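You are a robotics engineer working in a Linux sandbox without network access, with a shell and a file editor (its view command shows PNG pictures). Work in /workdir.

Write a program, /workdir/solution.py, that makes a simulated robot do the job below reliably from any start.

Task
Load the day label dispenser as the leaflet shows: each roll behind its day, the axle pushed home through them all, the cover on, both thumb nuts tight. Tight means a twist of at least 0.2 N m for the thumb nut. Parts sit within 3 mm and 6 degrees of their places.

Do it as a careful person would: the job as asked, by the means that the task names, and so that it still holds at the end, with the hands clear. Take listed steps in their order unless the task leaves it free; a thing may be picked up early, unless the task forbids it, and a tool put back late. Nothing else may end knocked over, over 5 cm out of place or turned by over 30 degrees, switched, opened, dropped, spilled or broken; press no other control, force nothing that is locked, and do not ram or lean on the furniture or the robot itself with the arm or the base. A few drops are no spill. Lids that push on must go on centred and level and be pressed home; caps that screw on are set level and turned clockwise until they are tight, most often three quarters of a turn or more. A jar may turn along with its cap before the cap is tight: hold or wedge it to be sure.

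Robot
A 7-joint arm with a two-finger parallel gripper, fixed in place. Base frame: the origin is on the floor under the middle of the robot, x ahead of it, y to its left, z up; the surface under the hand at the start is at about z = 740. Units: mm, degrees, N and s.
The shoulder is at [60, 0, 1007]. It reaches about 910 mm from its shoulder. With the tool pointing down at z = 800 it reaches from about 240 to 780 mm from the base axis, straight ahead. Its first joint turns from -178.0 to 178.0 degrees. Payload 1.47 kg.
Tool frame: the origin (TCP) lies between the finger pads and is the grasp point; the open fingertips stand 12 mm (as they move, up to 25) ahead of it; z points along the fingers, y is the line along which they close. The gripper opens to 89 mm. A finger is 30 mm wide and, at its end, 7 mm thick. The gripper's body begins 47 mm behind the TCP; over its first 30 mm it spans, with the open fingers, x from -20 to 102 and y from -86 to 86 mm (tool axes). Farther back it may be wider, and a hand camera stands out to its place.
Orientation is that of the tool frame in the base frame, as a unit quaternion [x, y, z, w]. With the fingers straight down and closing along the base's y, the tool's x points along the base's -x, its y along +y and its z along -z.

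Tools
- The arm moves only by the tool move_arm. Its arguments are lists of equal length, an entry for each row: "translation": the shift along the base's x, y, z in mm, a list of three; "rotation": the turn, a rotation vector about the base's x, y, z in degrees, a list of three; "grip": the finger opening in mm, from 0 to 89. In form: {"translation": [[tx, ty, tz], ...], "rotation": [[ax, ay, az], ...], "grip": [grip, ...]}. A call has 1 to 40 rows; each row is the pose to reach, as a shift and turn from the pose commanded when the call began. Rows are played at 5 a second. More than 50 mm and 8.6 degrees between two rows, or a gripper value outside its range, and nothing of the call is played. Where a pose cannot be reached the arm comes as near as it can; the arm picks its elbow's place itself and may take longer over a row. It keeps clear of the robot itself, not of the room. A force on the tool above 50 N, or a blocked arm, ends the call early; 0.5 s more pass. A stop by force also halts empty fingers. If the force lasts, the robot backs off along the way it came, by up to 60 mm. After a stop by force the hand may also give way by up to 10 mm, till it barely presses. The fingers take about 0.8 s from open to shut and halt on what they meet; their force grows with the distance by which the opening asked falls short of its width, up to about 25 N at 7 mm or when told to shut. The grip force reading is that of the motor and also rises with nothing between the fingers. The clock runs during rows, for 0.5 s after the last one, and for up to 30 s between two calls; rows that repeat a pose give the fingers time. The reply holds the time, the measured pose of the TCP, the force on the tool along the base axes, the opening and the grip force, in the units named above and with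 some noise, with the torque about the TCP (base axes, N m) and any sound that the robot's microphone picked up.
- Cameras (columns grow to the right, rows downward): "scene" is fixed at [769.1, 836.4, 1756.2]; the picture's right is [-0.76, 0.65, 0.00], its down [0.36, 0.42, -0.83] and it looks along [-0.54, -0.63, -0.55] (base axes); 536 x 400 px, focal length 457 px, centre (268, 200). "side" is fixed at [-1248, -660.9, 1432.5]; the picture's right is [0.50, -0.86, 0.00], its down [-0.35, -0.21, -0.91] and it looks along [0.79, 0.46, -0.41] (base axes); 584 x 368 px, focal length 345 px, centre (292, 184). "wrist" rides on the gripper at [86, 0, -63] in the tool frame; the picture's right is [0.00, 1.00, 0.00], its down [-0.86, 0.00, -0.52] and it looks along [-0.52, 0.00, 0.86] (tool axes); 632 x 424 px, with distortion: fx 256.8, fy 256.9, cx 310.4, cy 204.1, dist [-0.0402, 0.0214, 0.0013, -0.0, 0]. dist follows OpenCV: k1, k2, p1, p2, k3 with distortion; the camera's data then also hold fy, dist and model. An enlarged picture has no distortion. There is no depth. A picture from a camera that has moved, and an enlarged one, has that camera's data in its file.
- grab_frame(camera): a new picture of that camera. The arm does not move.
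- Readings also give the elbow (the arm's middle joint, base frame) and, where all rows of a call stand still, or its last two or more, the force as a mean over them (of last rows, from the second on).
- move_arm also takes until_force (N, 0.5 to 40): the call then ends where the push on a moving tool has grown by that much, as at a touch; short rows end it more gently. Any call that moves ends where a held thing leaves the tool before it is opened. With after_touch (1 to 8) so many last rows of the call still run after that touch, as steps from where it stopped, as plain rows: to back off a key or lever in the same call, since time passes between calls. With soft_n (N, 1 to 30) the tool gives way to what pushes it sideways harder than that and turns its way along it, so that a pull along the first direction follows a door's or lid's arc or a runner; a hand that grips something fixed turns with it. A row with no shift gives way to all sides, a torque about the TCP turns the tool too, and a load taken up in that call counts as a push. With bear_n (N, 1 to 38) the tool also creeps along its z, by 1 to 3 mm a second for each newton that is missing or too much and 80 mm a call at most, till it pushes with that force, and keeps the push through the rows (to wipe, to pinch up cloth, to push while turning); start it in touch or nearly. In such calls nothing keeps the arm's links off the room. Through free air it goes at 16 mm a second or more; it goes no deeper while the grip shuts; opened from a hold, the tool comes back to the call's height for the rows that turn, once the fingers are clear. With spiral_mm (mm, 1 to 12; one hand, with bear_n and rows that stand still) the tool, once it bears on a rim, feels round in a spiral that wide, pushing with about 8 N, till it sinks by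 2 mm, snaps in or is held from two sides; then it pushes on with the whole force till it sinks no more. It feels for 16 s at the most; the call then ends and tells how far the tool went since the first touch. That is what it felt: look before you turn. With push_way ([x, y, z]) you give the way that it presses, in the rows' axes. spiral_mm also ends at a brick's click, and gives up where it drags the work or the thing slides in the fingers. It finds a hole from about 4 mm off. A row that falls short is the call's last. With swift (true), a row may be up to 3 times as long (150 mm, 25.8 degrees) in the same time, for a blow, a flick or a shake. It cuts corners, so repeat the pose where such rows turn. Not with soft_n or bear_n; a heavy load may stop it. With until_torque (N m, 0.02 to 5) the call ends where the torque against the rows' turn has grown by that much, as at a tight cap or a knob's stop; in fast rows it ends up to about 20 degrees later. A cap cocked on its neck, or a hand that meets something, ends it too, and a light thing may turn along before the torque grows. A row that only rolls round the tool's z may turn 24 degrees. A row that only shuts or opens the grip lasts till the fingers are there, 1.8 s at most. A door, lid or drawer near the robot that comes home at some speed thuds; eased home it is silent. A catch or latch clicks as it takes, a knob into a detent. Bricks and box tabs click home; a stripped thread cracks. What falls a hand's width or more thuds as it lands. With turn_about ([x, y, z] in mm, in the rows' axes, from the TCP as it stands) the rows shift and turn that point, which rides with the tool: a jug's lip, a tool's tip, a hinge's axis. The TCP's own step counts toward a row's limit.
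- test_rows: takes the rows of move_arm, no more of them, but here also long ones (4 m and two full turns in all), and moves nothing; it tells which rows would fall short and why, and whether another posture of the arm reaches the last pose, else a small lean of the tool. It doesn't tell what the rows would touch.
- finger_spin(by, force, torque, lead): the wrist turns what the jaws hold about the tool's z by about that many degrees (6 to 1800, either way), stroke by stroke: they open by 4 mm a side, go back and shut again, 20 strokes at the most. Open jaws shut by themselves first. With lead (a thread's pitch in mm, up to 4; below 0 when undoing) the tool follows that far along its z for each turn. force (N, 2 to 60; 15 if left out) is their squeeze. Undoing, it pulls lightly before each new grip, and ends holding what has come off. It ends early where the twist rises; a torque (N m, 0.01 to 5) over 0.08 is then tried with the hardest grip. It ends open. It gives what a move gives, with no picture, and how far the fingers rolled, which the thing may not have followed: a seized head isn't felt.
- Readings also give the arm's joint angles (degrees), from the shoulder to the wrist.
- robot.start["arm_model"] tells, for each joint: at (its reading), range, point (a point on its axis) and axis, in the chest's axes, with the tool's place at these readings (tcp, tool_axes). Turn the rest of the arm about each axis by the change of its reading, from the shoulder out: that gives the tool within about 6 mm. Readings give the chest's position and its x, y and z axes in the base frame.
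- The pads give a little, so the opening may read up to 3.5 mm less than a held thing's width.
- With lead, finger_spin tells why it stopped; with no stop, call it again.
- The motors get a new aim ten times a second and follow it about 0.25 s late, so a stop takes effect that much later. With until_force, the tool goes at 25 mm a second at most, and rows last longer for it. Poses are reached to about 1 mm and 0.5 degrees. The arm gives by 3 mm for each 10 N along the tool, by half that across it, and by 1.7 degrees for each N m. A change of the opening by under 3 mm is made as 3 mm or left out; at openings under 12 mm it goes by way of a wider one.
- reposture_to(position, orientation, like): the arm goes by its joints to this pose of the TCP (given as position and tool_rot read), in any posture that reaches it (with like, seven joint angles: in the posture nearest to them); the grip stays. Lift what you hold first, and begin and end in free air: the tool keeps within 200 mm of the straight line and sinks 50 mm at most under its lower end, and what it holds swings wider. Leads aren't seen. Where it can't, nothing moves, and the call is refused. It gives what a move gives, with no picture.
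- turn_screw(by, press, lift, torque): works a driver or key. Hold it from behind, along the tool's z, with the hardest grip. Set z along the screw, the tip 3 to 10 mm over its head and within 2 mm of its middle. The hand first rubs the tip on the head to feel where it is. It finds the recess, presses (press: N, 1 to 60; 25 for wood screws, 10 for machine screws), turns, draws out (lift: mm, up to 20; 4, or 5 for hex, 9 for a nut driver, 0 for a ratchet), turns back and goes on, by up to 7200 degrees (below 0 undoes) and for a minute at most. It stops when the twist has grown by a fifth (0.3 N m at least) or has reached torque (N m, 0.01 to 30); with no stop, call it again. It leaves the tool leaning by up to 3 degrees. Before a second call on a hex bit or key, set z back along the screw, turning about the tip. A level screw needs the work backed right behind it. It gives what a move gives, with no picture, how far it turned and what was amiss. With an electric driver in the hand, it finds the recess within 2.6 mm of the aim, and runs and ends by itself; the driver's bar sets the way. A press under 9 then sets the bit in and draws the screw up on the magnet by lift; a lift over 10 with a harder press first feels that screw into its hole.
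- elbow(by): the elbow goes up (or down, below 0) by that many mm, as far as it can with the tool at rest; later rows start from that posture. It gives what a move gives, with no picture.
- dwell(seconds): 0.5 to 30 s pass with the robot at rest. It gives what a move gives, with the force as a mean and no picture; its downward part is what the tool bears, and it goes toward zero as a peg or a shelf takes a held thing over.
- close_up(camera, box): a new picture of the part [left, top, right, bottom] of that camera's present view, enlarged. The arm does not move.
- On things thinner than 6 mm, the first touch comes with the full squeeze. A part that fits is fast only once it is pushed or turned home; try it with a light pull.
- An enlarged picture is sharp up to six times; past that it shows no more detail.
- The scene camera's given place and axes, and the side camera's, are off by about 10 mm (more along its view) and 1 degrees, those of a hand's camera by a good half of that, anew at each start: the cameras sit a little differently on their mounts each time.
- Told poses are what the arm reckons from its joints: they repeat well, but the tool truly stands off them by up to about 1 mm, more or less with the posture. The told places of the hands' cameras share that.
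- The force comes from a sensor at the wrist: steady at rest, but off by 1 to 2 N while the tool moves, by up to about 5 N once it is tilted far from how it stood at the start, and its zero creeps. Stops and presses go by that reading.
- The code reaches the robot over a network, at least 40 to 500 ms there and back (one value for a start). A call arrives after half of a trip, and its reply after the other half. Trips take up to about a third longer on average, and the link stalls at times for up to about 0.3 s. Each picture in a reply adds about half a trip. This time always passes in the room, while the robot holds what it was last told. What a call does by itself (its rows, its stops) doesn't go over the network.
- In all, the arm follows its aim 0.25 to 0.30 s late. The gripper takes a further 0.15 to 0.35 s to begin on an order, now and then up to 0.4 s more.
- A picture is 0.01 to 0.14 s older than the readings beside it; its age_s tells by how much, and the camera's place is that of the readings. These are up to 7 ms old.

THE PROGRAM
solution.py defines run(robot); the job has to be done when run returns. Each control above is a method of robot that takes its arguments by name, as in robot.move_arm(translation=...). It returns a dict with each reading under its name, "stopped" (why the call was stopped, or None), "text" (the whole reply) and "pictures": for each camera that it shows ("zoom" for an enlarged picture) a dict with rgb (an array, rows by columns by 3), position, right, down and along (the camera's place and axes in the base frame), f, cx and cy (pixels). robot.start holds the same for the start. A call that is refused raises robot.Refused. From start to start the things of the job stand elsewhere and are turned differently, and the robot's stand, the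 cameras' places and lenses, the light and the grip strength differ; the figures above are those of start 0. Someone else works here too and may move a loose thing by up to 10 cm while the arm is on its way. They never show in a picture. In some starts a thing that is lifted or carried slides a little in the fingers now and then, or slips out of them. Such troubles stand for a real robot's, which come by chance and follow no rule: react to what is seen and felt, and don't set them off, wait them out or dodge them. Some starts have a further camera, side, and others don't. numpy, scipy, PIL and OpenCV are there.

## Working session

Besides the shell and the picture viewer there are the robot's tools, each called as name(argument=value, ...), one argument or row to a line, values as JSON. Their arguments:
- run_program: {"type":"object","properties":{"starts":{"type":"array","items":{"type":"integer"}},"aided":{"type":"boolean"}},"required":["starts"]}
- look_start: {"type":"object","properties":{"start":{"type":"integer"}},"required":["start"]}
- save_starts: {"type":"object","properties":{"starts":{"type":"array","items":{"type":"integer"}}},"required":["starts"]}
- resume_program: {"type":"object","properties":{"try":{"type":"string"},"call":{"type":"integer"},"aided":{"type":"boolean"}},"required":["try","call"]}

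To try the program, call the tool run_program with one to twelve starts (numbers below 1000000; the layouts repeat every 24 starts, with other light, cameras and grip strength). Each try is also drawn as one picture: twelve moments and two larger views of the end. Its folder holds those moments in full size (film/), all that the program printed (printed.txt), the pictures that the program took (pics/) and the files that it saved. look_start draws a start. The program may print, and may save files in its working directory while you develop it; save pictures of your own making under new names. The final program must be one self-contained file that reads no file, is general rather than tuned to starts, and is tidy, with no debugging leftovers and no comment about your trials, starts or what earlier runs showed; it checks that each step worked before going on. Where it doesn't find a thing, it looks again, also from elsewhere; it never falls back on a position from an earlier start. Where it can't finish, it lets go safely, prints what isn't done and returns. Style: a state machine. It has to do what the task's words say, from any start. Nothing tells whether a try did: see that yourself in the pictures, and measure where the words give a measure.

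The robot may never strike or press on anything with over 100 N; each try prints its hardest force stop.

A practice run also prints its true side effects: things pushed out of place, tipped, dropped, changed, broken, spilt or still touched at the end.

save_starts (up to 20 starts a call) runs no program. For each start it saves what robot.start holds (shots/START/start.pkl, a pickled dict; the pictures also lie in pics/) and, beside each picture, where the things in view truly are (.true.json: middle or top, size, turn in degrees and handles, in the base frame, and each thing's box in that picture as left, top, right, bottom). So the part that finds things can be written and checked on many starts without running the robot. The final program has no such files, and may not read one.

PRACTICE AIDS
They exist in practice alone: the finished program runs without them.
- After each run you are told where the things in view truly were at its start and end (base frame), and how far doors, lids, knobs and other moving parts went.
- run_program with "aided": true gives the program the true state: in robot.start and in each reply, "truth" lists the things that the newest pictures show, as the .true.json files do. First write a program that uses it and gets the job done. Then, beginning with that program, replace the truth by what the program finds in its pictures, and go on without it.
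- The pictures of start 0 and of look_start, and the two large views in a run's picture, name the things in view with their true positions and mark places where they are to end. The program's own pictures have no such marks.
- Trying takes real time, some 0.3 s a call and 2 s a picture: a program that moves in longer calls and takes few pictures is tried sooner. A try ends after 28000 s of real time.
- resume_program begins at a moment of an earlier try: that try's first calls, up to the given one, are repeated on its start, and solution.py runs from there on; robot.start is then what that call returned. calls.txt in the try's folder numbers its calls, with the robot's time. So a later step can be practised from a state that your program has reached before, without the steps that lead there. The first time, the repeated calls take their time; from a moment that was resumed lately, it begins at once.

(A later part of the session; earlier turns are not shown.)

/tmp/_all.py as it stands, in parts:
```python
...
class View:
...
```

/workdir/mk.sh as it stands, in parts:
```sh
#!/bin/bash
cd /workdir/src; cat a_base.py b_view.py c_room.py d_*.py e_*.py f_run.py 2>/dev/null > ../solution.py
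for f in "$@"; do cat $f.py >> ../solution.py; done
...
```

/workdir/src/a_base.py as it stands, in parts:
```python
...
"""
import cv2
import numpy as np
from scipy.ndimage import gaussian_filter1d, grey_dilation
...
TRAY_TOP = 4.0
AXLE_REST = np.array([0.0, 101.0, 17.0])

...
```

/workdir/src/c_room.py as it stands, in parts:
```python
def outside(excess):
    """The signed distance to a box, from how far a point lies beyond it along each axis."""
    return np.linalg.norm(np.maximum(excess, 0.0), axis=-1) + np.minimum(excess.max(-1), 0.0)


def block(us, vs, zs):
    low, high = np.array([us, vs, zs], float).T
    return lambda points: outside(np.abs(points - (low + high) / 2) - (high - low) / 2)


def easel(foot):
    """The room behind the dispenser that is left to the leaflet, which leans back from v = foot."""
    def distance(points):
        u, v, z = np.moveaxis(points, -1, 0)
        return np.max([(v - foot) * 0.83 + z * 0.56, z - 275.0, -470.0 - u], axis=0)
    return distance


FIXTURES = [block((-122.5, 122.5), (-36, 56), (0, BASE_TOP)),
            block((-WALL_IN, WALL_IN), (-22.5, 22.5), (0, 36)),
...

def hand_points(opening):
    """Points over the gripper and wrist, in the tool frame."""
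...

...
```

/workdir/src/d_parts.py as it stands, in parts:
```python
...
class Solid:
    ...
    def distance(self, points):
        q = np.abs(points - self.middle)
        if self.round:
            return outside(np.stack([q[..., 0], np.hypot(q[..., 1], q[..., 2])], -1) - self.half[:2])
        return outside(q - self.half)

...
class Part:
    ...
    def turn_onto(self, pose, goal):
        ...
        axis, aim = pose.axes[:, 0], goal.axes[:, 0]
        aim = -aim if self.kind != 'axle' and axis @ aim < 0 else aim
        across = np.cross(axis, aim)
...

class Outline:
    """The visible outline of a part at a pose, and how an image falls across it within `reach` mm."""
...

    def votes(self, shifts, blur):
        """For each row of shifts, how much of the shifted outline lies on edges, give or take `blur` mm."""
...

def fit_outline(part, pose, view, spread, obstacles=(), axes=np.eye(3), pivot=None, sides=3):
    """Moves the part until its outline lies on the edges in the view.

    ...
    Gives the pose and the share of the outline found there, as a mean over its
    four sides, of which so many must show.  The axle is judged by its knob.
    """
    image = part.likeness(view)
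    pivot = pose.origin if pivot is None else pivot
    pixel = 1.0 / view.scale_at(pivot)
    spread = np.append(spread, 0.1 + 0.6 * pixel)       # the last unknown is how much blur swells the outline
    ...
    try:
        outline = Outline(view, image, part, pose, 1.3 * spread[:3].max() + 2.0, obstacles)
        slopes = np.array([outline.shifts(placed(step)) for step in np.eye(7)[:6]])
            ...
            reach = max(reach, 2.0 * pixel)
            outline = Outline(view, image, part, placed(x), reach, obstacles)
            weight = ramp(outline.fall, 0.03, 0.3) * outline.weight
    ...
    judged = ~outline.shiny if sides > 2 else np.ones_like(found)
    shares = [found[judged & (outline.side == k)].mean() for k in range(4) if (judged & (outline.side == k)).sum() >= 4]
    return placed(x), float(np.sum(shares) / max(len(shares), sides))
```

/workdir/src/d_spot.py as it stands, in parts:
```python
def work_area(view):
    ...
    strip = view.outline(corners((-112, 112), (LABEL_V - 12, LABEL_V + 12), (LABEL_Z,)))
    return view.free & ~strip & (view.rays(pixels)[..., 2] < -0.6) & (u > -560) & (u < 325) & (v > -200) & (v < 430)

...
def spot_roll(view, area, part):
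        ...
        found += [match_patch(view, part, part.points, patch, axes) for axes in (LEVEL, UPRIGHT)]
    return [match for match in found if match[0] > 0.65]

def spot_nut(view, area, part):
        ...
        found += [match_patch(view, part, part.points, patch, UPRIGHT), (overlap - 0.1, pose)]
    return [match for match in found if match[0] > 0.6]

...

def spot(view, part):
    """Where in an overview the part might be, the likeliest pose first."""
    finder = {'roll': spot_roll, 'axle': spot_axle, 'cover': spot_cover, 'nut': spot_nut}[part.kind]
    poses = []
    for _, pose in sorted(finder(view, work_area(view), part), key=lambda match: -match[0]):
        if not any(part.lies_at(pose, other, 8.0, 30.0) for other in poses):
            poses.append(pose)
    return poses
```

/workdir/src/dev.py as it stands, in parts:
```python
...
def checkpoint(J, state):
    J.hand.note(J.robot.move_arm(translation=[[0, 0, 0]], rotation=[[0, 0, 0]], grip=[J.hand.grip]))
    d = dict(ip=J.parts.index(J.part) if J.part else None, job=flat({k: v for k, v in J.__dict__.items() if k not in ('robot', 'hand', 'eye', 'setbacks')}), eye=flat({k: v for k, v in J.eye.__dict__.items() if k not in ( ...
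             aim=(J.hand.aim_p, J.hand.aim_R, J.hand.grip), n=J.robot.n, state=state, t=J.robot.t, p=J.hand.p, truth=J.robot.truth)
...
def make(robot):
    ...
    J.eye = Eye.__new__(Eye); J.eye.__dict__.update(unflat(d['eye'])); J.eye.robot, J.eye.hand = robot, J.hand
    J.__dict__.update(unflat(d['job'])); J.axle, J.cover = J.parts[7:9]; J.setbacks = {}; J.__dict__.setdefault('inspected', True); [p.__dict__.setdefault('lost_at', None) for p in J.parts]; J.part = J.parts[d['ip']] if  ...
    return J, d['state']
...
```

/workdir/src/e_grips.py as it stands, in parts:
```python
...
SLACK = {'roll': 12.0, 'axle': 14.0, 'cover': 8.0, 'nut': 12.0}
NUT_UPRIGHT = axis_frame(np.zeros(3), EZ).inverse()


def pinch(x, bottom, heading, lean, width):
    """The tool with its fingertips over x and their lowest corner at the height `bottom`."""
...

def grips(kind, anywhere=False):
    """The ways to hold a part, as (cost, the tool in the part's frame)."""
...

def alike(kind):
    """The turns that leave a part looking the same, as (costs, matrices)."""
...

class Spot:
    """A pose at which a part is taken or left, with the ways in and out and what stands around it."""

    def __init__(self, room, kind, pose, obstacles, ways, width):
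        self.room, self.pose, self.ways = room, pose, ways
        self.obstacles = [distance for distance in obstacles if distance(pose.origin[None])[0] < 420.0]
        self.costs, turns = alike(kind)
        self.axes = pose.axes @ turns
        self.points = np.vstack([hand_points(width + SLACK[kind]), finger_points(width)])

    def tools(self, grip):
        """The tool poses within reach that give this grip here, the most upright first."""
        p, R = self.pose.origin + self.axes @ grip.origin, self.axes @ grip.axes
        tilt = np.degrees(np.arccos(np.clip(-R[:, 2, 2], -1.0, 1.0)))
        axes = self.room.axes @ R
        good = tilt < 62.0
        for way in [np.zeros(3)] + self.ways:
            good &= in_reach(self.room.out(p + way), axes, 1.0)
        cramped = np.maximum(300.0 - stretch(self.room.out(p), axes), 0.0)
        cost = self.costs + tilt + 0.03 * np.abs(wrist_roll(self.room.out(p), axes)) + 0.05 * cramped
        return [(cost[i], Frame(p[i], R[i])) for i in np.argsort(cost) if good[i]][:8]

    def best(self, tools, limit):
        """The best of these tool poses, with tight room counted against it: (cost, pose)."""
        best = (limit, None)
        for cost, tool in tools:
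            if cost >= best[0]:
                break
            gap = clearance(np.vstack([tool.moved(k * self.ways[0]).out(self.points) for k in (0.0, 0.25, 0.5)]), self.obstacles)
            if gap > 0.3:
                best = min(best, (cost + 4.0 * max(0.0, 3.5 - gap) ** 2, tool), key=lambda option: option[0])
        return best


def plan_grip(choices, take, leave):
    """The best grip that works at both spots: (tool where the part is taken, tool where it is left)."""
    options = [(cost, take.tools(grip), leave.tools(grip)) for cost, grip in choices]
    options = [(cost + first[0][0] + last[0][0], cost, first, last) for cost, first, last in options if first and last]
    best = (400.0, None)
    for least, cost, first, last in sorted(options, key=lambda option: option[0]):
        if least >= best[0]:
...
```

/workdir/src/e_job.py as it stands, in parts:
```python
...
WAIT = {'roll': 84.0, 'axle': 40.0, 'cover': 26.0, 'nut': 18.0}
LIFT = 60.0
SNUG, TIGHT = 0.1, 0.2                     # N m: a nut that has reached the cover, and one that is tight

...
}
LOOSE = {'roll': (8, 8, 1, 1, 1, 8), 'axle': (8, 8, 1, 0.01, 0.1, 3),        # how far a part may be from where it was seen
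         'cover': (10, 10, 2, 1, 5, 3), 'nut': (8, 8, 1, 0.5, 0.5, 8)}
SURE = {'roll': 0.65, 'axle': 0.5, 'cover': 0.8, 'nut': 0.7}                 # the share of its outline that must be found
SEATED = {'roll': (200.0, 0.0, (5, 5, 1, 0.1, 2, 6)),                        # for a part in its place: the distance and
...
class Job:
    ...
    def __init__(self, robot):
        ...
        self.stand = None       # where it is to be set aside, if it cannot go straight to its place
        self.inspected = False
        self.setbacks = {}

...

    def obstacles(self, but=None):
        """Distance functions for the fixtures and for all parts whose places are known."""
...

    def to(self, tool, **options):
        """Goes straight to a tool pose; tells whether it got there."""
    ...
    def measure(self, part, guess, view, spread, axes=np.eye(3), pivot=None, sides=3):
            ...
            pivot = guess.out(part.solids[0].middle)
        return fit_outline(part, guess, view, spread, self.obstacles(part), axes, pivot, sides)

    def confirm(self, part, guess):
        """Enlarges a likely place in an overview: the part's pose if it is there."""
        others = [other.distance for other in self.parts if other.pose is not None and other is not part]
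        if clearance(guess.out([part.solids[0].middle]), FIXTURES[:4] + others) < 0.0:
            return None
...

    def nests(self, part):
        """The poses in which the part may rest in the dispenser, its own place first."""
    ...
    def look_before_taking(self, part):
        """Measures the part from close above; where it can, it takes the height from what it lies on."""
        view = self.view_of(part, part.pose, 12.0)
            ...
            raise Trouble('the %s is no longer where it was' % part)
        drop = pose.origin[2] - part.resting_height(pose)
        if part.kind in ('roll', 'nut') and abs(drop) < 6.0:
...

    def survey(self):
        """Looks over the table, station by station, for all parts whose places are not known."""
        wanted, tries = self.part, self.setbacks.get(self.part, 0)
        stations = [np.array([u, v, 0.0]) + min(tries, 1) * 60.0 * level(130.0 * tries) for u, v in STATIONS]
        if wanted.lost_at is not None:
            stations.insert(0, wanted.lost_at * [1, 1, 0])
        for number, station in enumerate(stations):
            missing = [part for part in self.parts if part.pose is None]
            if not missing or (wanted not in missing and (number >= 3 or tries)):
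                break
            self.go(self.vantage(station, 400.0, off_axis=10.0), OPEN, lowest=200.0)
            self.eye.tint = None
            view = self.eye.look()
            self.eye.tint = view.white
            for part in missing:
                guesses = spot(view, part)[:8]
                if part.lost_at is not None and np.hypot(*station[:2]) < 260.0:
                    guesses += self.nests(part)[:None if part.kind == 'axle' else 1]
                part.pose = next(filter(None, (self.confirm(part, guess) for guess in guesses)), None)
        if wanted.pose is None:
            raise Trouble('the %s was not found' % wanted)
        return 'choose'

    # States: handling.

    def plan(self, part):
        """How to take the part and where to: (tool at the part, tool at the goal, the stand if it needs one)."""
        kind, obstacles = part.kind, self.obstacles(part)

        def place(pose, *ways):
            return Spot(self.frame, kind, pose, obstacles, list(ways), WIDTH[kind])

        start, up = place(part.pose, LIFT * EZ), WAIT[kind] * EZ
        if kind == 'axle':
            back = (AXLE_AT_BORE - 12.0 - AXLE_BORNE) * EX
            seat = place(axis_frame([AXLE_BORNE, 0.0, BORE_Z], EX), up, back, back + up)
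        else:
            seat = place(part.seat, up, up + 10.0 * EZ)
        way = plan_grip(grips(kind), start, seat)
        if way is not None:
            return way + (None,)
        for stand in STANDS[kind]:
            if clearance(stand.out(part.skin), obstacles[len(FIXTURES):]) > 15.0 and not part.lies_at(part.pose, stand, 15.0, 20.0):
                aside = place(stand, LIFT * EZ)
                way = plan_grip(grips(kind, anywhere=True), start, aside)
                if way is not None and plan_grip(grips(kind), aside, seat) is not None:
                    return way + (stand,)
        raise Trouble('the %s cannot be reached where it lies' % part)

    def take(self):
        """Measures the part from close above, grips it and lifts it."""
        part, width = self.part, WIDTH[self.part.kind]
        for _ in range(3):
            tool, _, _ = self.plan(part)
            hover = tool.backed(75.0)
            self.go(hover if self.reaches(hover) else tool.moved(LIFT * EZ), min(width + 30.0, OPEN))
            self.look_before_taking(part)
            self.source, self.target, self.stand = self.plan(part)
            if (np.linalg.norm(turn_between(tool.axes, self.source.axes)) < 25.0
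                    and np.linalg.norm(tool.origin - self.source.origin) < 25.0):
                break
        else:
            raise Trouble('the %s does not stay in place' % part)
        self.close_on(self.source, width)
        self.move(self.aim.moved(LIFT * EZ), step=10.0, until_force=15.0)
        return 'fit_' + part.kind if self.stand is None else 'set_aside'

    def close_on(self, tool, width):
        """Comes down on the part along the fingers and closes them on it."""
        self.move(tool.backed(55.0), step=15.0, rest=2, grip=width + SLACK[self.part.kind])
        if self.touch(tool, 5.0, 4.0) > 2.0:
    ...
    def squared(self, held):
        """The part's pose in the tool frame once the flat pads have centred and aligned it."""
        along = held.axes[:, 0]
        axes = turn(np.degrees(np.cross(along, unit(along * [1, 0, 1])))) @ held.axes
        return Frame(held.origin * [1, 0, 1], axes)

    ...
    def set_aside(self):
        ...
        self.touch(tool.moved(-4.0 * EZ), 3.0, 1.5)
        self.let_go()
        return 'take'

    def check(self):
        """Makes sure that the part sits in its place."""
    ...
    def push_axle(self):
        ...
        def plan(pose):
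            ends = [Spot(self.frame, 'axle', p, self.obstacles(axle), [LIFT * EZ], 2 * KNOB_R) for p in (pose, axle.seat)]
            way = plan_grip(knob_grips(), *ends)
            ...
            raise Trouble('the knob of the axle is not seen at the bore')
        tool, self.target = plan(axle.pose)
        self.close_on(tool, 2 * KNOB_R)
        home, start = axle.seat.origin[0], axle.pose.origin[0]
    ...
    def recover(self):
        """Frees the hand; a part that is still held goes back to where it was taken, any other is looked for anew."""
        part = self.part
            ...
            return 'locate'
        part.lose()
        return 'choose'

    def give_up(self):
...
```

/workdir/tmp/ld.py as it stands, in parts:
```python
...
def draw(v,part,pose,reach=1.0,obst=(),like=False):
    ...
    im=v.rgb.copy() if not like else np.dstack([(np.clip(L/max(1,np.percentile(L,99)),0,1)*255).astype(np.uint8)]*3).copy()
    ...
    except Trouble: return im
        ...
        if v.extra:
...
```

View /workdir/tmp/a.png

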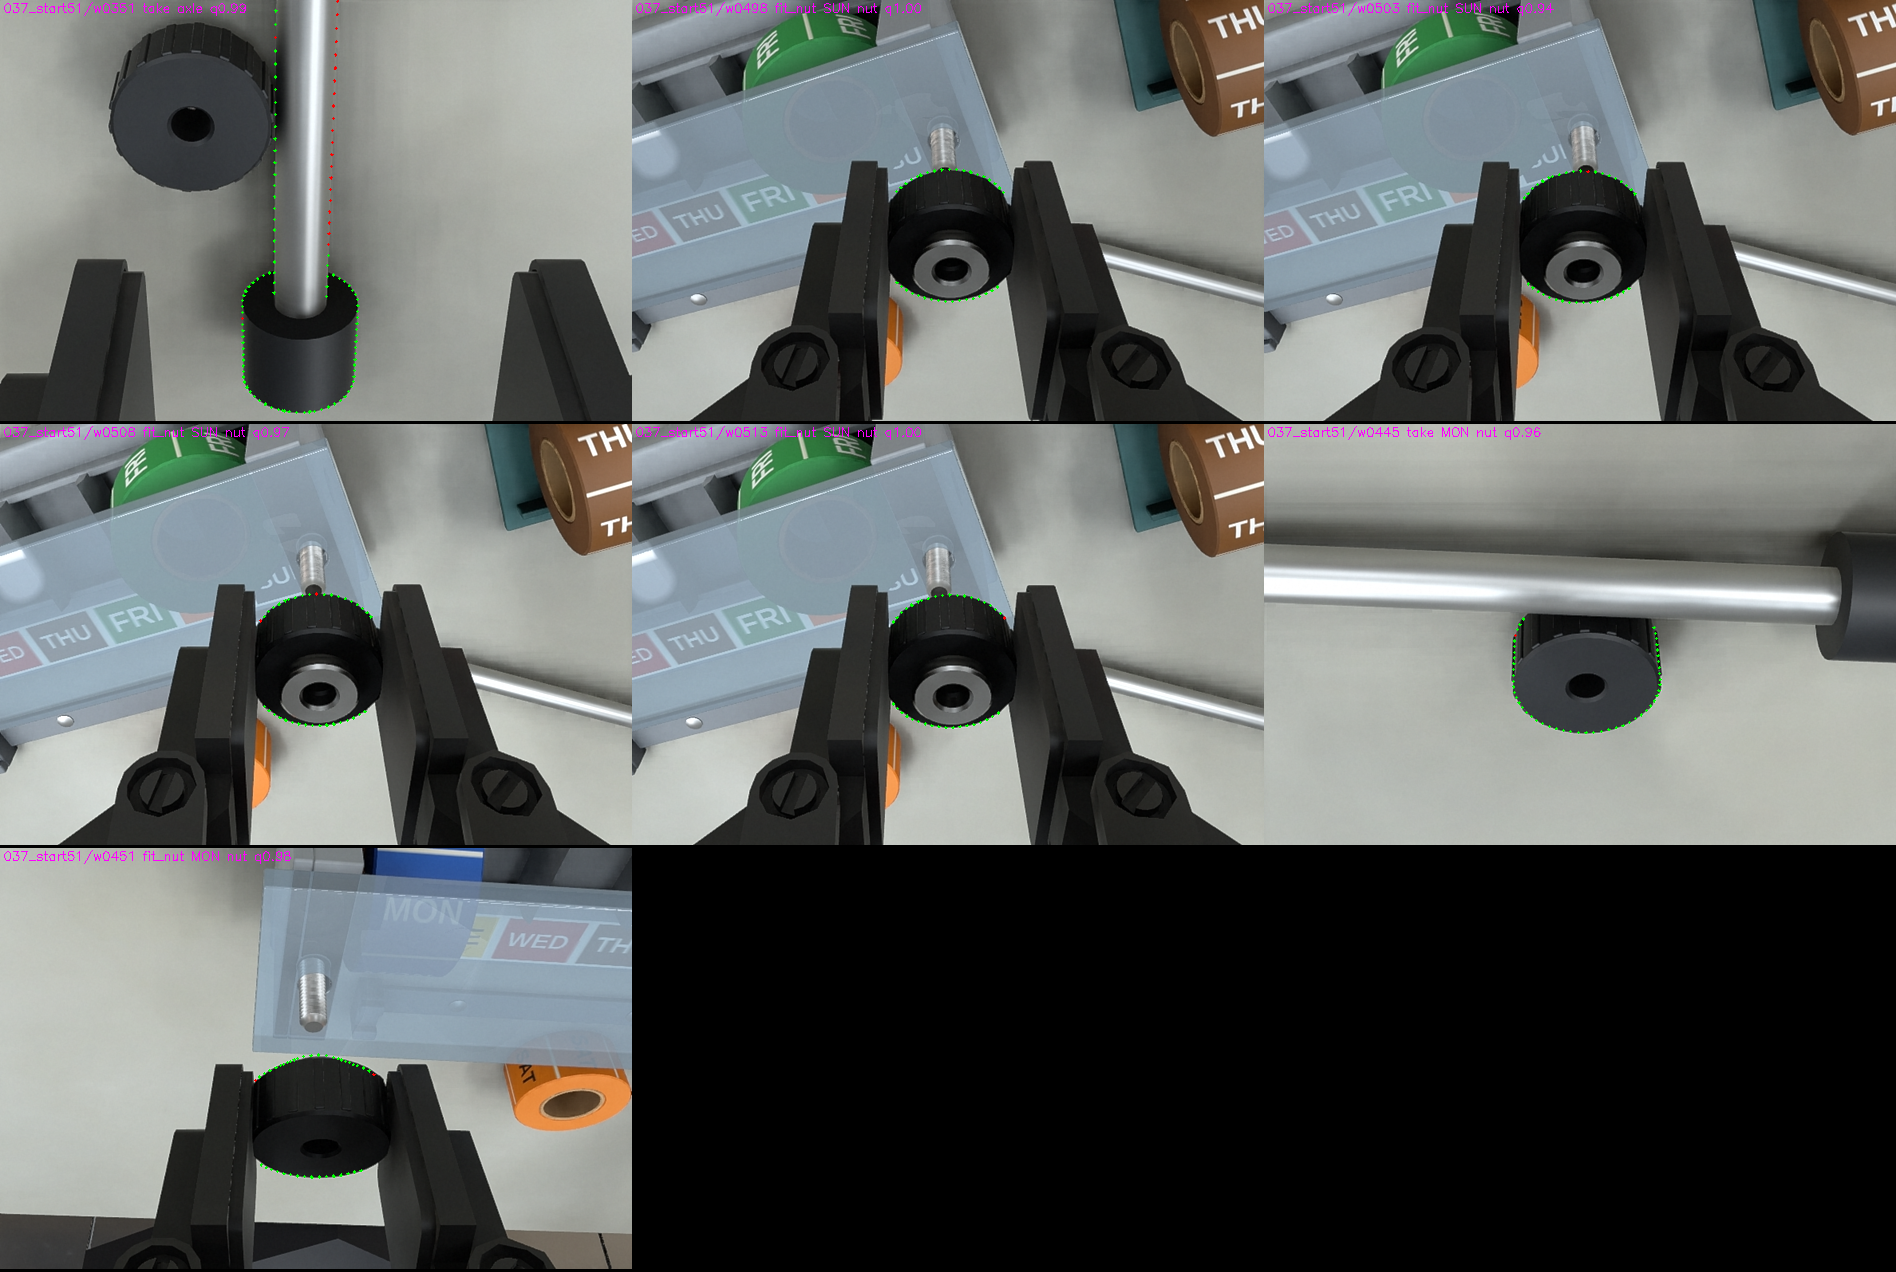

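```bash
cd /workdir && rm -rf src_bak2 && cp -r src src_bak2 && cat > tmp/e1.py <<'E'
exec(open('/workdir/tmp/ed.py').read())
f=F('a_base.py')
f.sub('''import cv2
import numpy as np''','''from collections import namedtuple
from functools import lru_cache

import cv2
import numpy as np''')
f=F('c_room.py')
f.sub('''    return np.linalg.norm(np.maximum(excess, 0.0), axis=-1) + np.minimum(excess.max(-1), 0.0)''',
'''    return np.sqrt(sum(np.maximum(k, 0.0) ** 2 for k in excess)) + np.minimum(np.maximum.reduce(excess), 0.0)''')
f.sub('''    low, high = np.array([us, vs, zs], float).T
    return lambda points: outside(np.abs(points - (low + high) / 2) - (high - low) / 2)''',
'''    return lambda points: outside([np.abs(points[..., k] - (low + high) / 2) - (high - low) / 2
                                   for k, (low, high) in enumerate((us, vs, zs))])''')
f.between('''def easel(foot):''','''FIXTURES =''','''def easel(foot):
    """The room behind the dispenser that is left to the leaflet, which leans back from v = foot."""
    def distance(points):
        u, v, z = np.moveaxis(points, -1, 0)
        return np.max([(v + EASEL_SLOPE * z - foot) / np.hypot(1.0, EASEL_SLOPE), z - 275.0, -470.0 - u], axis=0)
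    return distance


''')
f.sub('''def hand_points(opening):''','''@lru_cache(maxsize=64)
def hand_points(opening):''')
F('a_base.py').sub('''AXLE_REST =''','''EASEL_FOOT, EASEL_SLOPE = -150.0, 0.675
AXLE_REST =''')

f=F('d_parts.py')
f.sub('''        q = np.abs(points - self.middle)
        if self.round:
            return outside(np.stack([q[..., 0], np.hypot(q[..., 1], q[..., 2])], -1) - self.half[:2])
        return outside(q - self.half)''','''        x, y, z = np.moveaxis(np.abs(points - self.middle), -1, 0)
        return outside([k - half for k, half in zip((x, np.hypot(y, z)) if self.round else (x, y, z), self.half)])''')
f.sub("aim = -aim if self.kind != 'axle' and axis @ aim < 0 else aim","aim = -aim if self.kind == 'roll' and axis @ aim < 0 else aim")
f.between('''class Outline:''','''    def votes(''','''def visible_outline(view, image, part, pose, obstacles):
    """The points of a part's outline that a view shows, their pixels and their outward normals in pixels to the mm."""
    eye = pose.into(view.camera.origin)
    points, along = [], []
    for solid in part.solids:
        p, t = solid.outline(eye, max(1.5, solid.half.max() / 50.0))
        alone = ~hidden(p, eye, [other.distance for other in part.solids if other is not solid])
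        points.append(p[alone])
        along.append(t[alone])
    points, along = np.vstack(points), np.vstack(along)
    places = pose.out(points)
    pixels, depth = view.project(places), view.camera.into(places)[:, 2:]
    keep = np.isfinite(view.sample(image, pixels[None])[0]) & (depth[:, 0] > 20.0)
    keep[keep] = ~hidden(places[keep], view.camera.origin, obstacles, 3.0)
    normals = unit(view.project(pose.out(points + 0.2 * along))[keep] - pixels[keep])[:, ::-1] * [1, -1]
    return points[keep], pixels[keep], normals * view.f / depth[keep]


class Outline:
    """The visible outline of a part at a pose in some views, and how their images fall across it within `reach` mm."""

    def __init__(self, views, images, part, pose, reach, obstacles):
        seen = [(view, image, *visible_outline(view, image, part, pose, obstacles)) for view, image in zip(views, images)]
        seen = [entry for entry in seen if len(entry[2]) >= 12]
        if not seen:
            raise Trouble('too little of the %s is in view' % part)
        self.views, images, self.points, pixels, normals = zip(*seen)
        self.pixels, scale = np.vstack(pixels), np.linalg.norm(np.vstack(normals), axis=1, keepdims=True)
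        self.across = np.vstack(normals) / scale ** 2
        span = max(min(0.15 * reach, 0.8), 1.5 / np.median(scale))
        self.offsets = np.arange(-reach - span, reach + 1.1 * span, span / 4.0)
        profiles, sides = [], []
        for number, (view, image, points, pixels, normals) in enumerate(seen):
            profiles.append(view.sample(image, pixels[:, None] + self.offsets[:, None] * normals[:, None]))
            lengthwise = np.diff(view.project(pose.out(points.mean(0) + [0 * EX, EX])), axis=0)[0]
            angle = np.arctan2(*normals.T) - np.arctan2(*lengthwise)
            sides.append(4 * number + np.round(angle / (np.pi / 2)).astype(int) % 4)
        self.profiles, self.side = np.vstack(profiles), np.concatenate(sides)
        self.shiny = (part.kind == 'axle') & (np.vstack(self.points)[:, 0] > KNOB_LENGTH - AXLE_HALF + 0.01)
        self.profiles[self.shiny] = sharp_steps(self.profiles[self.shiny])
        self.edge, self.fall = steps_along(-self.profiles, self.offsets, 4)
        self.weight = 1.0 / np.sqrt(np.bincount(self.side)[self.side])

    def shifts(self, pose):
        """How far each point moves outward, in mm, if the part takes another pose."""
        pixels = np.vstack([view.project(pose.out(points)) for view, points in zip(self.views, self.points)])
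        return ((pixels - self.pixels) * self.across).sum(1)

''')
f.sub('''def fit_outline(part, pose, view, spread,''','''def fit_outline(part, pose, views, spread,''')
f.sub('''lies on the edges in the view.''','''lies on the edges in the views.''')
f.sub('''    four sides, of which so many must show.  The axle is judged by its knob.
    """
    image = part.likeness(view)''','''    four sides in each view, of which so many must show.  The axle is judged by its knob.
    """
    images = [part.likeness(view) for view in views]''')
f.sub("pixel = 1.0 / view.scale_at(pivot)","pixel = 1.0 / views[0].scale_at(pivot)")
f.sub("Outline(view, image, part, pose, 1.3","Outline(views, images, part, pose, 1.3")
f.sub("Outline(view, image, part, placed(x)","Outline(views, images, part, placed(x)")
f.sub('''    shares = [found[judged & (outline.side == k)].mean() for k in range(4) if (judged & (outline.side == k)).sum() >= 4]''',
'''    shares = [found[side].mean() for side in (judged & (outline.side == k) for k in range(4 * len(views))) if side.sum() >= 4]''')
f.s+='''

def spread_axes(count):
    """So many directions, spread evenly over the upper half of a sphere."""
    z = (np.arange(count) + 0.5) / count
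    return [np.sqrt(1.0 - h * h) * level(137.508 * k) + h * EZ for k, h in enumerate(z)]


def match_silhouettes(part, place, views):
    """Tries all axes and all places nearby: the pose in which a round part stands out best in all views."""
    images = [part.likeness(view) for view in views]
    images = [np.nan_to_num(np.where(view.free, image, np.nan), nan=np.nanmedian(image)) for view, image in zip(views, images)]
    for reach, gap, count in ((51.0, 3.0, 50), (12.0, 1.0, 200)):
        steps = np.arange(-reach, reach + 0.1, gap)
        places = place + np.stack(np.meshgrid(steps, steps, steps), -1).reshape(-1, 3)
        shrunk = [(view, 1.0 / view.scale_at(place)) for view in views]
        smalls = [cv2.resize(image.astype(np.float32), None, fx=k, fy=k, interpolation=cv2.INTER_AREA)
                  for image, (_, k) in zip(images, shrunk)]
        cells = [np.clip((view.project(places) + 0.5) * k, 0, np.array(small.shape[::-1]) - 1).astype(int).T
                 for small, (view, k) in zip(smalls, shrunk)]
        best, band = (-np.inf, None), disc(5.0 + 2.0 * gap)
        for axis in spread_axes(count):
            total = 0.0
            for small, (view, k), (cols, rows) in zip(smalls, shrunk, cells):
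                points = (view.project(axis_frame(place, axis).out(part.points)) - view.project(place)) * k + 40.0
                shape = cv2.fillConvexPoly(np.zeros((81, 81), np.float32), cv2.convexHull(np.round(points * 4).astype(np.int32)), 1, shift=2)
                inner, outer = shape - cv2.erode(shape, band), cv2.dilate(shape, band) - shape
                total = total + cv2.filter2D(small, -1, inner / inner.sum() - outer / outer.sum(), borderType=cv2.BORDER_REPLICATE)[rows, cols]
            best = max(best, (total.max(), axis_frame(places[total.argmax()], axis)), key=lambda match: match[0])
        place = best[1].origin
    return best[1]


def collar_evidence(pose, views):
    """Above zero if the views show a nut's bright collar where this pose has it, below if they show none there."""
    evidence = 0.0
    for view in views:
        facing = -unit(pose.into(view.camera.origin))[0]
        collar, shoulder = (np.nan_to_num(view.sample(view.val, view.project(pose.out(lathe(circle)))[None])) + 0.03
                            for circle in ((-NUT_HALF, 5.0), (-2.5, 11.0)))
        evidence += max(facing - 0.2, 0.0) * np.log(np.percentile(collar, 40) / np.percentile(shoulder, 40) / 1.6)
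    return evidence


def fit_anyhow(part, place, views, obstacles):
    """Fits a roll or a nut that lies near the place in any way: its pose and the share of its outline found."""
    guess = match_silhouettes(part, place, views)
    guesses = [guess] if part.kind == 'roll' else [guess, guess.moved(5.5 * guess.axes[:, 0]).spun(180.0 * EZ)]
    fits = [fit_outline(part, pose, views, (4, 3, 3, 0.01, 12, 12), obstacles, pose.axes, sides=2 * len(views) + 1) for pose in guesses]
    return max(fits, key=lambda fit: fit[1] + 0.3 * collar_evidence(fit[0], views))
'''
f.save()

f=F('d_spot.py')
f.sub("(v > -200) & (v < 430)","(v > -250) & (v < 430)")
f.sub("if match[0] > 0.65]","if match[0] > 0.35]").sub("if match[0] > 0.6]","if match[0] > 0.5]")
f.between('''def spot(view, part):''',None,'''def spot(view, part):
    """Where in an overview the part might be, as (score, pose), the likeliest first."""
    finder = {'roll': spot_roll, 'axle': spot_axle, 'cover': spot_cover, 'nut': spot_nut}[part.kind]
    guesses = []
    for score, pose in sorted(finder(view, work_area(view), part), key=lambda match: -match[0]):
        if not any(part.lies_at(pose, other, 8.0, 30.0) for _, other in guesses):
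            guesses.append((score, pose))
    return guesses
''')

f=F('e_grips.py')
f.between('''def grips(kind, anywhere=False):''','''def alike(kind):''','''@lru_cache(maxsize=None)
def grips(kind):
    """The ways to hold a part for putting it in its place."""
    width = WIDTH[kind]
    if kind == 'roll':
        return [Grip(0.5 * abs(x) + heading / 60.0, pinch(x, -14.0, heading, lean, width), width) for heading in (0, 180)
                for lean in (0, 8, 16, 24, 32, 45, -8, -16, -24, -32, -45) for x in (0, 2, -2, 4, -4, 7, -7)]
    if kind == 'axle':
        return rod_grips(-72, (0, -8, 8, -16, -21, 22))
    if kind == 'cover':
        ways = [(x * side, side, pinch(x * side, bottom, 90 - 90 * side, lean, width)) for side in (1, -1)
                for lean in (0, 7, 14, 21, 28, 35, -7, -14) for x in range(-75, 76, 15) for bottom in (-7.0, -1.8)]
        return [Grip(0.25 * abs(x) + 60.0 * (not in_sight(tool, side * COVER_HALF * EX)), tool, width) for x, side, tool in ways]
    return [Grip(0.0, NUT_UPRIGHT.carry(nut_pinch(0.0, lean)), width) for lean in range(-45, 61, 5)]


@lru_cache(maxsize=None)
def spare_grips(kind):
    """The ways to hold a part for getting it out of an awkward pose."""
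    if kind == 'roll':
        by_faces = [Grip(15.0 + abs(across) - depth, pinch(0.0, -depth, 90, 0, 2 * ROLL_HALF).moved(across * EY), 2 * ROLL_HALF)
                    for depth in (8.0, -2.0) for across in (0.0, 9.0, -9.0)]
        return by_faces + rim_grips((-ROLL_HALF, ROLL_HALF), range(-90, 91, 15), (13.0, 9.0, 5.0), (0, 8, -8), WIDTH[kind])
    if kind == 'nut':
        return rim_grips((-2.5, NUT_HALF), range(-180, 180, 15), (7.0, 4.0, 2.5, 1.0), (0, 5, -5, 10, -10), WIDTH[kind])
    return rod_grips(-24, range(-72, 97, 24)) if kind == 'axle' else grips(kind)


def rod_grips(best, offsets):
    return [Grip(0.2 * abs(offset) + heading / 30.0, pinch(best + offset, -6.0, heading, lean, 2 * ROD_R), 2 * ROD_R)
            for heading in (0, 180) for lean in (0, 8, 16, 24, 32, 40, 48, 56, -8, -16, -24) for offset in offsets
            if best + offset - 0.4 * abs(lean) > KNOB_LENGTH - AXLE_HALF + 17.5]


def rim_grips(span, leans, depths, offsets, width):
    """Grips across a round part from any side, whose pads cover enough of its rim's span."""
    middle, line = np.mean(span) * EX, np.linspace(*span, 20) - np.mean(span)
    ways = []
    for R in (attitude(0.0, lean) for lean in leans):
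        for depth in depths:
            for offset in offsets:
                covered = np.mean((np.abs(line * R[0, 0] - offset) < 14.0) & (line * R[0, 2] < depth - 1.0))
                if covered > 0.45:
                    tool = Frame(middle + offset * R[:, 0], R).backed(tip_ahead(width) - depth)
                    ways.append(Grip(60.0 * (1.0 - covered) + 0.5 * abs(offset) + 2.0 * (depths[0] - depth), tool, width))
    return ways


def knob_grips():
    """The ways to hold the axle's knob that keep the fingers off the wall when it is home."""
    return [Grip(0.0, pinch(KNOB_LENGTH - AXLE_HALF - 18.0, -12.0, heading, lean * (1 - heading / 90), 2 * KNOB_R), 2 * KNOB_R)
            for heading in (0, 180) for lean in (0, 10, 20, 30)]


''')
f.sub('''NUT_UPRIGHT = axis_frame(np.zeros(3), EZ).inverse()
''','''NUT_UPRIGHT = axis_frame(np.zeros(3), EZ).inverse()

Grip = namedtuple('Grip', 'cost tool width')       # the tool's pose in the part's frame, and the part's width there
''')
f.sub("    if kind == 'axle':\n        return np.zeros(len(spins)), spins","    if kind != 'roll':\n        return np.zeros(len(spins)), spins")
f.between('''class Spot:''',None,'''class Spot:
    """A pose at which a part is taken or left, with the ways in and out and what stands around it."""

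    def __init__(self, room, kind, pose, obstacles, ways, approach=0.0):
        self.room, self.pose, self.ways, self.approach = room, pose, ways, approach
        self.obstacles = [distance for distance in obstacles if distance(pose.origin[None])[0] < 420.0]
        self.slack = SLACK[kind]
        self.costs, turns = alike(kind)
        self.axes = pose.axes @ turns
        self.tools, self.best = lru_cache(None)(self.tools), lru_cache(None)(self.best)

    def tools(self, grip):
        """The tool poses within reach that give this grip here, the most upright first: costs, places, orientations."""
        p, R = self.pose.origin + self.axes @ grip.tool.origin, self.axes @ grip.tool.axes
        tilt = np.degrees(np.arccos(np.clip(-R[:, 2, 2], -1.0, 1.0)))
        axes = self.room.axes @ R
        good = tilt < 62.0
        for way in [np.zeros(3)] + self.ways:
            good &= in_reach(self.room.out(p + way), axes, 1.0)
        cramped = np.maximum(300.0 - stretch(self.room.out(p), axes), 0.0)
        cost = self.costs + tilt + 0.03 * np.abs(wrist_roll(self.room.out(p), axes)) + 0.05 * cramped
        order = [i for i in np.argsort(cost) if good[i]]
        return cost[order], p[order], R[order]

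    def least(self, grip):
        return self.tools(grip)[0].min(initial=np.inf)

    def best(self, grip):
        """The best tool pose for this grip, with tight room counted against it: (cost, pose)."""
        costs, p, R = self.tools(grip)
        points = np.vstack([hand_points(grip.width + self.slack), finger_points(grip.width)])
        few = p[:, None] + np.einsum('nij,mj->nmi', R, points[::23])
        roomy = np.all([distance(few).min(1) > 0.3 for distance in self.obstacles], axis=0)
        best = (np.inf, None)
        for i in np.flatnonzero(roomy)[:12]:
            if costs[i] >= best[0]:
                break
            tool = Frame(p[i], R[i])
            gap = clearance(tool.out(points), self.obstacles)
            if gap > 0.3:
                passed = [tool.moved(k * self.ways[0]) for k in (0.25, 0.5)] + [tool.backed(k * self.approach) for k in (0.5, 1.0)]
                gap = min(gap, clearance(np.vstack([pose.out(points) for pose in passed]), self.obstacles))
            if gap > 0.3:
                best = min(best, (costs[i] + 4.0 * max(0.0, 3.5 - gap) ** 2, tool), key=lambda option: option[0])
        return best


def plan_grip(choices, take, leave):
    """The best grip that works at both spots: (tool where the part is taken, tool where it is left, width)."""
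    best = (400.0, None)
    for grip in sorted(choices, key=lambda grip: grip.cost + take.least(grip) + leave.least(grip)):
        if grip.cost + take.least(grip) + leave.least(grip) >= best[0]:
            break
        take_cost, take_tool = take.best(grip)
        if grip.cost + take_cost + leave.least(grip) < best[0]:
            leave_cost, leave_tool = leave.best(grip)
            if grip.cost + take_cost + leave_cost < best[0]:
                best = (grip.cost + take_cost + leave_cost, (take_tool, leave_tool, grip.width))
    return best[1]
''')

f=F('e_job.py')
f.sub('''LOOSE = {''','''HALFWAY = {     # poses on the way to a stand, for a part that cannot get there in one grip
    'roll': [axis_frame([u, v, ROLL_HALF], EZ) for u in (-200, -140, -260, -80) for v in (150, 210)],
    'nut': [axis_frame([u, v, NUT_R + 3.0], side * EX) for u in (-200, -130, -270) for v in (150, 210) for side in (1, -1)],
}
LOOSE = {''')
f.between('''    def obstacles(self, but=None):''','''    def to(self''','''    def others(self, but):
        """Distance functions for all parts whose places are known."""
        return [part.distance for part in self.parts if part.pose is not None and part is not but]

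    def obstacles(self, but=None):
        """The fixtures, the parts and the leaflet, which stands behind the cover and the part at hand."""
        foot = EASEL_FOOT
        for part, room in ((self.cover, 26.0), (self.part, 4.0)):
            if part is not None and part.pose is not None:
                foot = min(foot, (part.pose.out(part.points) @ (EY + EASEL_SLOPE * EZ)).min() - room)
        return FIXTURES + [easel(foot)] + self.others(but)

''')
f.sub("return fit_outline(part, guess, view, spread, self.obstacles(part), axes, pivot, sides)","return fit_outline(part, guess, [view], spread, FIXTURES + self.others(part), axes, pivot, sides)")
f.sub('''        others = [other.distance for other in self.parts if other.pose is not None and other is not part]
        if clearance(guess.out([part.solids[0].middle]), FIXTURES[:4] + others) < 0.0:''','''        if clearance(guess.out([part.solids[0].middle]), FIXTURES[:4] + self.others(part)) < 0.0:''')
f.sub('''    def nests(self, part):''','''    def examine(self, part, place):
        """Views a place from three sides: the pose of a roll or nut that lies there, in whatever way."""
        views = []
        for side in ring(0.55, 3):
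            self.go(self.vantage(place, 230.0, side - EZ), OPEN)
            views.append(self.eye.look(place + corners(*[(-40.0, 40.0)] * 3)))
        pose, share = fit_anyhow(part, place, views, FIXTURES + self.others(part))
        return pose if share > 0.6 and clearance(pose.origin[None], FIXTURES[-1:] + self.others(part)) > 0.0 else None

    def nests(self, part):''')
f.sub('''        """Measures the part from close above; where it can, it takes the height from what it lies on."""''','''        """Measures the part from close above; a roll or nut keeps its known height if the picture allows that."""''')
f.sub("drop = pose.origin[2] - part.resting_height(pose)","drop = pose.origin[2] - part.pose.origin[2]")
f.between('''    def survey(self):''','''    # States: handling.''','''    def survey(self):
        """Looks over the table, station by station, for all parts whose places are not known."""
        wanted, tries = self.part, self.setbacks.get(self.part, 0)
        stations = [np.array([u, v, 0.0]) + min(tries // 2, 1) * 60.0 * level(130.0 * tries) for u, v in STATIONS]
        if wanted.lost_at is not None:
            stations.insert(0, wanted.lost_at * [1, 1, 0])
        self.traces = []
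        for number, station in enumerate(stations):
            missing = [part for part in self.parts if part.pose is None]
            if not missing or (wanted not in missing and number > 3):
                break
            self.go(self.vantage(station, 400.0, off_axis=10.0), OPEN, lowest=200.0)
            self.eye.tint = None
            view = self.eye.look()
            self.eye.tint = view.white
            for part in missing:
                spotted = spot(view, part)
                guesses = [pose for score, pose in spotted if score > LIKELY[part.kind]][:8]
                if part is wanted:
                    self.traces += spotted
                    if part.lost_at is not None and np.hypot(*station[:2]) < 260.0:
                        guesses += self.nests(part)[:None if part.kind == 'axle' else 1]
                part.pose = next(filter(None, (self.confirm(part, guess) for guess in guesses)), None)
        if wanted.kind in ('roll', 'nut') and (wanted.pose is None or wanted.lost_at is not None):
            return 'search'
        if wanted.pose is None:
            raise Trouble('the %s was not found' % wanted)
        return 'choose'

    def search(self):
        """Looks closely at a roll or nut that has strayed, or at the likeliest traces of it."""
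        part = self.part
        if part.pose is not None:
            if not part.lies_at(part.pose, part.seat, 9.0, 15.0):
                part.pose = self.examine(part, part.pose.origin) or part.pose
            return 'choose'
        places = []
        for _, guess in sorted(self.traces, key=lambda trace: -trace[0]):
            if len(places) < 5 and all(np.linalg.norm(guess.origin - place) > 35.0 for place in places):
                places.append(guess.origin)
                part.pose = self.examine(part, guess.origin + 10.0 * EZ)
                if part.pose is not None:
                    return 'choose'
        raise Trouble('the %s was not found' % part)

''')
f.sub('''        self.inspected = False
        self.setbacks = {}''','''        self.traces = []        # what the last survey showed that might be the part
        self.inspected = False
        self.setbacks = {}''')
f.sub('''SURE = {''','''LIKELY = {'roll': 0.65, 'axle': 0.3, 'cover': 0.45, 'nut': 0.6}              # the score in an overview that earns a closer look
SURE = {''')
f.between('''    def plan(self, part):''','''    def close_on(''','''    def plan(self, part):
        """How to take the part and where to: (tool at the part, tool at the goal, width, the stand if it needs one)."""
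        kind, obstacles = part.kind, self.obstacles(part)

        def place(pose, *ways, approach=0.0):
            return Spot(self.frame, kind, pose, obstacles, list(ways), approach)

        start, up = place(part.pose, LIFT * EZ, approach=APPROACH), WAIT[kind] * EZ
        if kind == 'axle':
            back = (AXLE_AT_BORE - 12.0 - AXLE_BORNE) * EX
            seat = place(axis_frame([AXLE_BORNE, 0.0, BORE_Z], EX), up, back, back + up)
        else:
            seat = place(part.seat, up, up + 10.0 * EZ)
        way = plan_grip(grips(kind), start, seat)
        if way is not None:
            return way + (None,)
        for stand in STANDS[kind] + HALFWAY.get(kind, []):
            if clearance(stand.out(part.skin), self.others(part)) > 15.0 and not part.lies_at(part.pose, stand, 15.0, 20.0):
                aside = place(stand, LIFT * EZ, approach=APPROACH)
                way = plan_grip(spare_grips(kind), start, aside)
                if way is not None and (stand not in STANDS[kind] or plan_grip(grips(kind), aside, seat) is not None):
                    return way + (stand,)
        raise Trouble('the %s cannot be reached where it lies' % part)

    def take(self):
        """Measures the part from close above, grips it and lifts it."""
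        part = self.part
        tool, _, width, _ = self.plan(part)
        for _ in range(3):
            hover, opening = tool.backed(APPROACH + 20.0), min(width + 30.0, OPEN)
            if not self.reaches(hover) or clearance(hover.out(hand_points(opening)), self.obstacles()) < 3.0:
                hover = tool.moved(LIFT * EZ)
            self.go(hover, opening)
            self.look_before_taking(part)
            planned, (tool, self.target, width, self.stand) = tool, self.plan(part)
            if np.linalg.norm(turn_between(planned.axes, tool.axes)) < 25.0 and np.linalg.norm(planned.origin - tool.origin) < 25.0:
                break
        else:
            self.go(tool.moved(LIFT * EZ))
        self.source = tool
        self.close_on(tool, width)
        self.move(self.aim.moved(LIFT * EZ), step=10.0, until_force=15.0)
        return 'fit_' + part.kind if self.stand is None else self.setback('the %s needs a better grip' % part, 'set_aside')

''')
f.sub("self.move(tool.backed(55.0), step=15.0","self.move(tool.backed(APPROACH), step=15.0")
f.sub("LIFT = 60.0\n","LIFT, APPROACH = 60.0, 55.0\n")
f.sub('''        along = held.axes[:, 0]
        axes = turn(np.degrees(np.cross(along, unit(along * [1, 0, 1])))) @ held.axes
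        return Frame(held.origin * [1, 0, 1], axes)''','''        along = held.axes[:, 0]
        aligned = unit(along * ([0, 1, 0] if abs(along[1]) > 0.7 else [1, 0, 1]))
        return Frame(held.origin * [1, 0, 1], turn(np.degrees(np.cross(along, aligned))) @ held.axes)''')
f.sub('''        self.let_go()
        return 'take'
''','''        self.let_go()
        self.part.pose = self.stand.moved(-3.0 * EZ) if self.stand in HALFWAY['nut'] else self.stand
        return 'take'
''')
f.sub("[LIFT * EZ], 2 * KNOB_R) for p in","[LIFT * EZ]) for p in")
f.sub('''        tool, self.target = plan(axle.pose)
        self.close_on(tool, 2 * KNOB_R)''','''        tool, self.target, width = plan(axle.pose)
        self.close_on(tool, width)''')
f.sub('''        part.lose()
        return 'choose'
''','''        for loose in self.parts:
            if not loose.done:
                loose.lose()
        return 'choose'
''')
f.sub("any other is looked for anew.","else all loose parts are sought anew.")
f=F('dev.py')
f.s+='''
_anyhow = fit_anyhow
def fit_anyhow(part, place, views, obstacles):
    J = JOB[0]; t0 = time.process_time(); pose, share = _anyhow(part, place, views, obstacles)
    pickle.dump(dict(ns=[v.n for v in views], place=place, kind=part.kind, name=part.name), open('x%04d.ex' % J.robot.n, 'wb'))
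    key = part.name + ' label' if part.kind == 'roll' else 'thumb'
    T = [t for v in views for t in v.truth or [] if key in t['name']]; s = ''
    if T:
        t = min(T, key=lambda t: np.linalg.norm(J.frame.into(t['centre']) - pose.origin))
        s = 'err %s true yaw %.1f tilt %s' % ((pose.origin - J.frame.into(t['centre'])).round(1), wrap(t['yaw'] - J.frame.heading), t['tilt'])
    print('  EXAMINE', [v.n for v in views], part, 'q %.2f' % share, pose.origin.round(1), 'h %.0f tilt %.0f' % (pose.heading, np.degrees(np.arccos(pose.axes[2, 0]))), s, '%.1fs' % (time.process_time() - t0))
    return pose, share
'''
f.sub("J.setbacks = {};","J.setbacks = {}; J.traces = [];")
f.sub("('robot', 'hand', 'eye', 'setbacks')","('robot', 'hand', 'eye', 'setbacks', 'traces')")
f.save()
s=open('/workdir/tmp/ld.py').read().replace("o=Outline(v,L,part","o=Outline([v],[L],part").replace("J.obstacles(J.part),like","FIXTURES+J.others(J.part),like"); open('/workdir/tmp/ld.py','w').write(s)
E
python3 tmp/e1.py && ./mk.sh dev md && cat > tmp/t21.py <<'E'
exec(open('/workdir/tmp/ld.py').read())
def job_at(f):
    d=pickle.load(open(f,'rb')); J=Job.__new__(Job); J.__dict__.update(unflat(d['job'])); J.axle,J.cover=J.parts[7:9]; J.part=J.parts[d['ip']]; return J,d
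def desc(J,r):
    t,l,w,s=r
    return 'w%.0f take h%.0f tilt %s leave h%.0f tilt %s stand %s'%(w,split(t.axes)[0],split(t.axes)[1][:2].round(0),split(l.axes)[0],split(l.axes)[1][:2].round(0),None if s is None else (s.origin,s.axes[:,0].round(1)))
if __name__=='__main__':
  for a in sys.argv[1:]:
    r,n=a.split(':'); r=r.replace('_','_start')
    for f in sorted(glob.glob('runs/%s/c%s.ck'%(r,'%04d'%int(n) if n else '*'))):
        J,d=job_at(f)
        if d['state']!='take': continue
        t0=time.process_time()
        try: s=desc(J,J.plan(J.part))
        except Trouble as e: s=str(e)
        print(f[5:-3],J.part,J.part.pose.origin.round(0),s,'%.1fs'%(time.process_time()-t0))
E
python3 tmp/t21.py 037_51:88 037_51:122 037_51:138 037_51:280 037_51:313 036_53:188 036_62: 036_63:
```

```text
037_start51/c0088 yellow roll [-118. -131.   13.] w52 take h-145 tilt [-33.  47.] leave h180 tilt [ -0. -32.] stand None 1.0s
037_start51/c0122 red roll [-199.  -17.   30.] w25 take h92 tilt [ 0. -0.] leave h90 tilt [-10.  -0.] stand (array([-210.,  -51.,   30.]), array([1., 0., 0.])) 0.7s
037_start51/c0138 brown roll [-206.   34.   30.] w25 take h90 tilt [-0. -0.] leave h90 tilt [ 0. -0.] stand (array([-330.,   35.,   30.]), array([1., 0., 0.])) 1.1s
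037_start51/c0280 orange roll [-23. 145.  13.] w52 take h-115 tilt [ 27. -13.] leave h0 tilt [  0. -60.] stand (array([-140.,  230.,   26.]), array([1., 0., 0.])) 2.2s
037_start51/c0313 black roll [-151.  -92.   13.] w52 take h159 tilt [-11. -28.] leave h177 tilt [-3. 60.] stand (array([-370.,   35.,   30.]), array([1., 0., 0.])) 1.8s
036_start62/c0038 blue roll [-318.   33.   30.] w52 take h-0 tilt [ -0. -24.] leave h-1 tilt [  5. -24.] stand None 0.3s
036_start62/c0054 yellow roll [-234.  -53.   30.] w52 take h-0 tilt [ -0. -24.] leave h0 tilt [  0. -24.] stand None 0.6s
036_start62/c0070 red roll [-374.   33.   30.] w52 take h-0 tilt [ -0. -16.] leave h0 tilt [  0. -16.] stand None 0.3s
036_start62/c0086 brown roll [-206.   33.   30.] w52 take h0 tilt [ 0. -8.] leave h0 tilt [ 0. -8.] stand None 0.3s
036_start62/c0102 green roll [-346.  -53.   30.] w52 take h0 tilt [-0. -0.] leave h0 tilt [ 0. -0.] stand None 0.2s
036_start62/c0118 orange roll [-262.   33.   30.] w52 take h-0 tilt [ 0. -0.] leave h0 tilt [ 0. -0.] stand None 0.2s
036_start62/c0134 black roll [-290.  -53.   30.] w52 take h0 tilt [-0. -0.] leave h0 tilt [ 0. -0.] stand None 0.4s
036_start62/c0164 axle [ 67. 176.   8.] w10 take h-19 tilt [-13. -39.] leave h-0 tilt [ -0. -41.] stand (array([-60., 170.,   8.]), array([-1.,  0., -0.])) 0.4s
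036_start62/c0177 axle [-59. 170.   8.] w10 take h180 tilt [  0. -17.] leave h0 tilt [ 0. 16.] stand None 0.1s
036_start62/c0219 cover [ -59. -137.   15.] w56 take h-1 tilt [ -0. -19.] leave h0 tilt [  0. -21.] stand None 0.1s
036_start62/c0235 MON nut [-283.  141.    8.] w27 take h35 tilt [ 20. -29.] leave h10 tilt [  6. -34.] stand None 0.0s
036_start62/c0471 SUN nut [-232.  109.    8.] w27 take h30 tilt [-0. -0.] leave h15 tilt [ 0. -0.] stand None 0.0s
036_start63/c0042 blue roll [-318.   34.   30.] w52 take h-0 tilt [ -0. -24.] leave h0 tilt [  0. -24.] stand None 0.2s
036_start63/c0058 yellow roll [-234.  -52.   30.] w52 take h-0 tilt [ -0. -16.] leave h0 tilt [  0. -16.] stand None 0.2s
036_start63/c0074 red roll [-374.   34.   30.] w52 take h-0 tilt [-0. -8.] leave h-0 tilt [ 5. -8.] stand None 0.2s
036_start63/c0090 brown roll [-206.   34.   30.] w52 take h-0 tilt [-0. -8.] leave h0 tilt [ 0. -8.] stand None 0.4s
036_start63/c0106 green roll [-346.  -52.   30.] w52 take h0 tilt [-0. -0.] leave h0 tilt [ 0. -0.] stand None 0.1s
036_start63/c0122 orange roll [-262.   34.   30.] w52 take h-0 tilt [0. 0.] leave h0 tilt [ 0. -0.] stand None 0.1s
036_start63/c0138 black roll [-290.  -52.   30.] w52 take h0 tilt [-0. -0.] leave h0 tilt [ 0. -0.] stand None 0.3s
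036_start63/c0168 axle [-269.   -1.    8.] w10 take h-74 tilt [1. 0.] leave h0 tilt [ 0. -0.] stand None 0.1s
036_start63/c0198 axle [-125.  170.    8.] w10 take h80 tilt [-1.  0.] leave h0 tilt [ 0. -0.] stand None 0.1s
036_start63/c0228 cover [-34. -86.  15.] w56 take h-2 tilt [ -0. -15.] leave h0 tilt [  0. -14.] stand None 0.1s
036_start63/c0244 MON nut [-193.  170.    8.] w27 take h25 tilt [ 15. -32.] leave h5 tilt [  3. -35.] stand None 0.0s
036_start63/c0399 SUN nut [-301.  114.    8.] w27 take h25 tilt [-0.  0.] leave h10 tilt [ 0. -0.] stand None 0.0s
```

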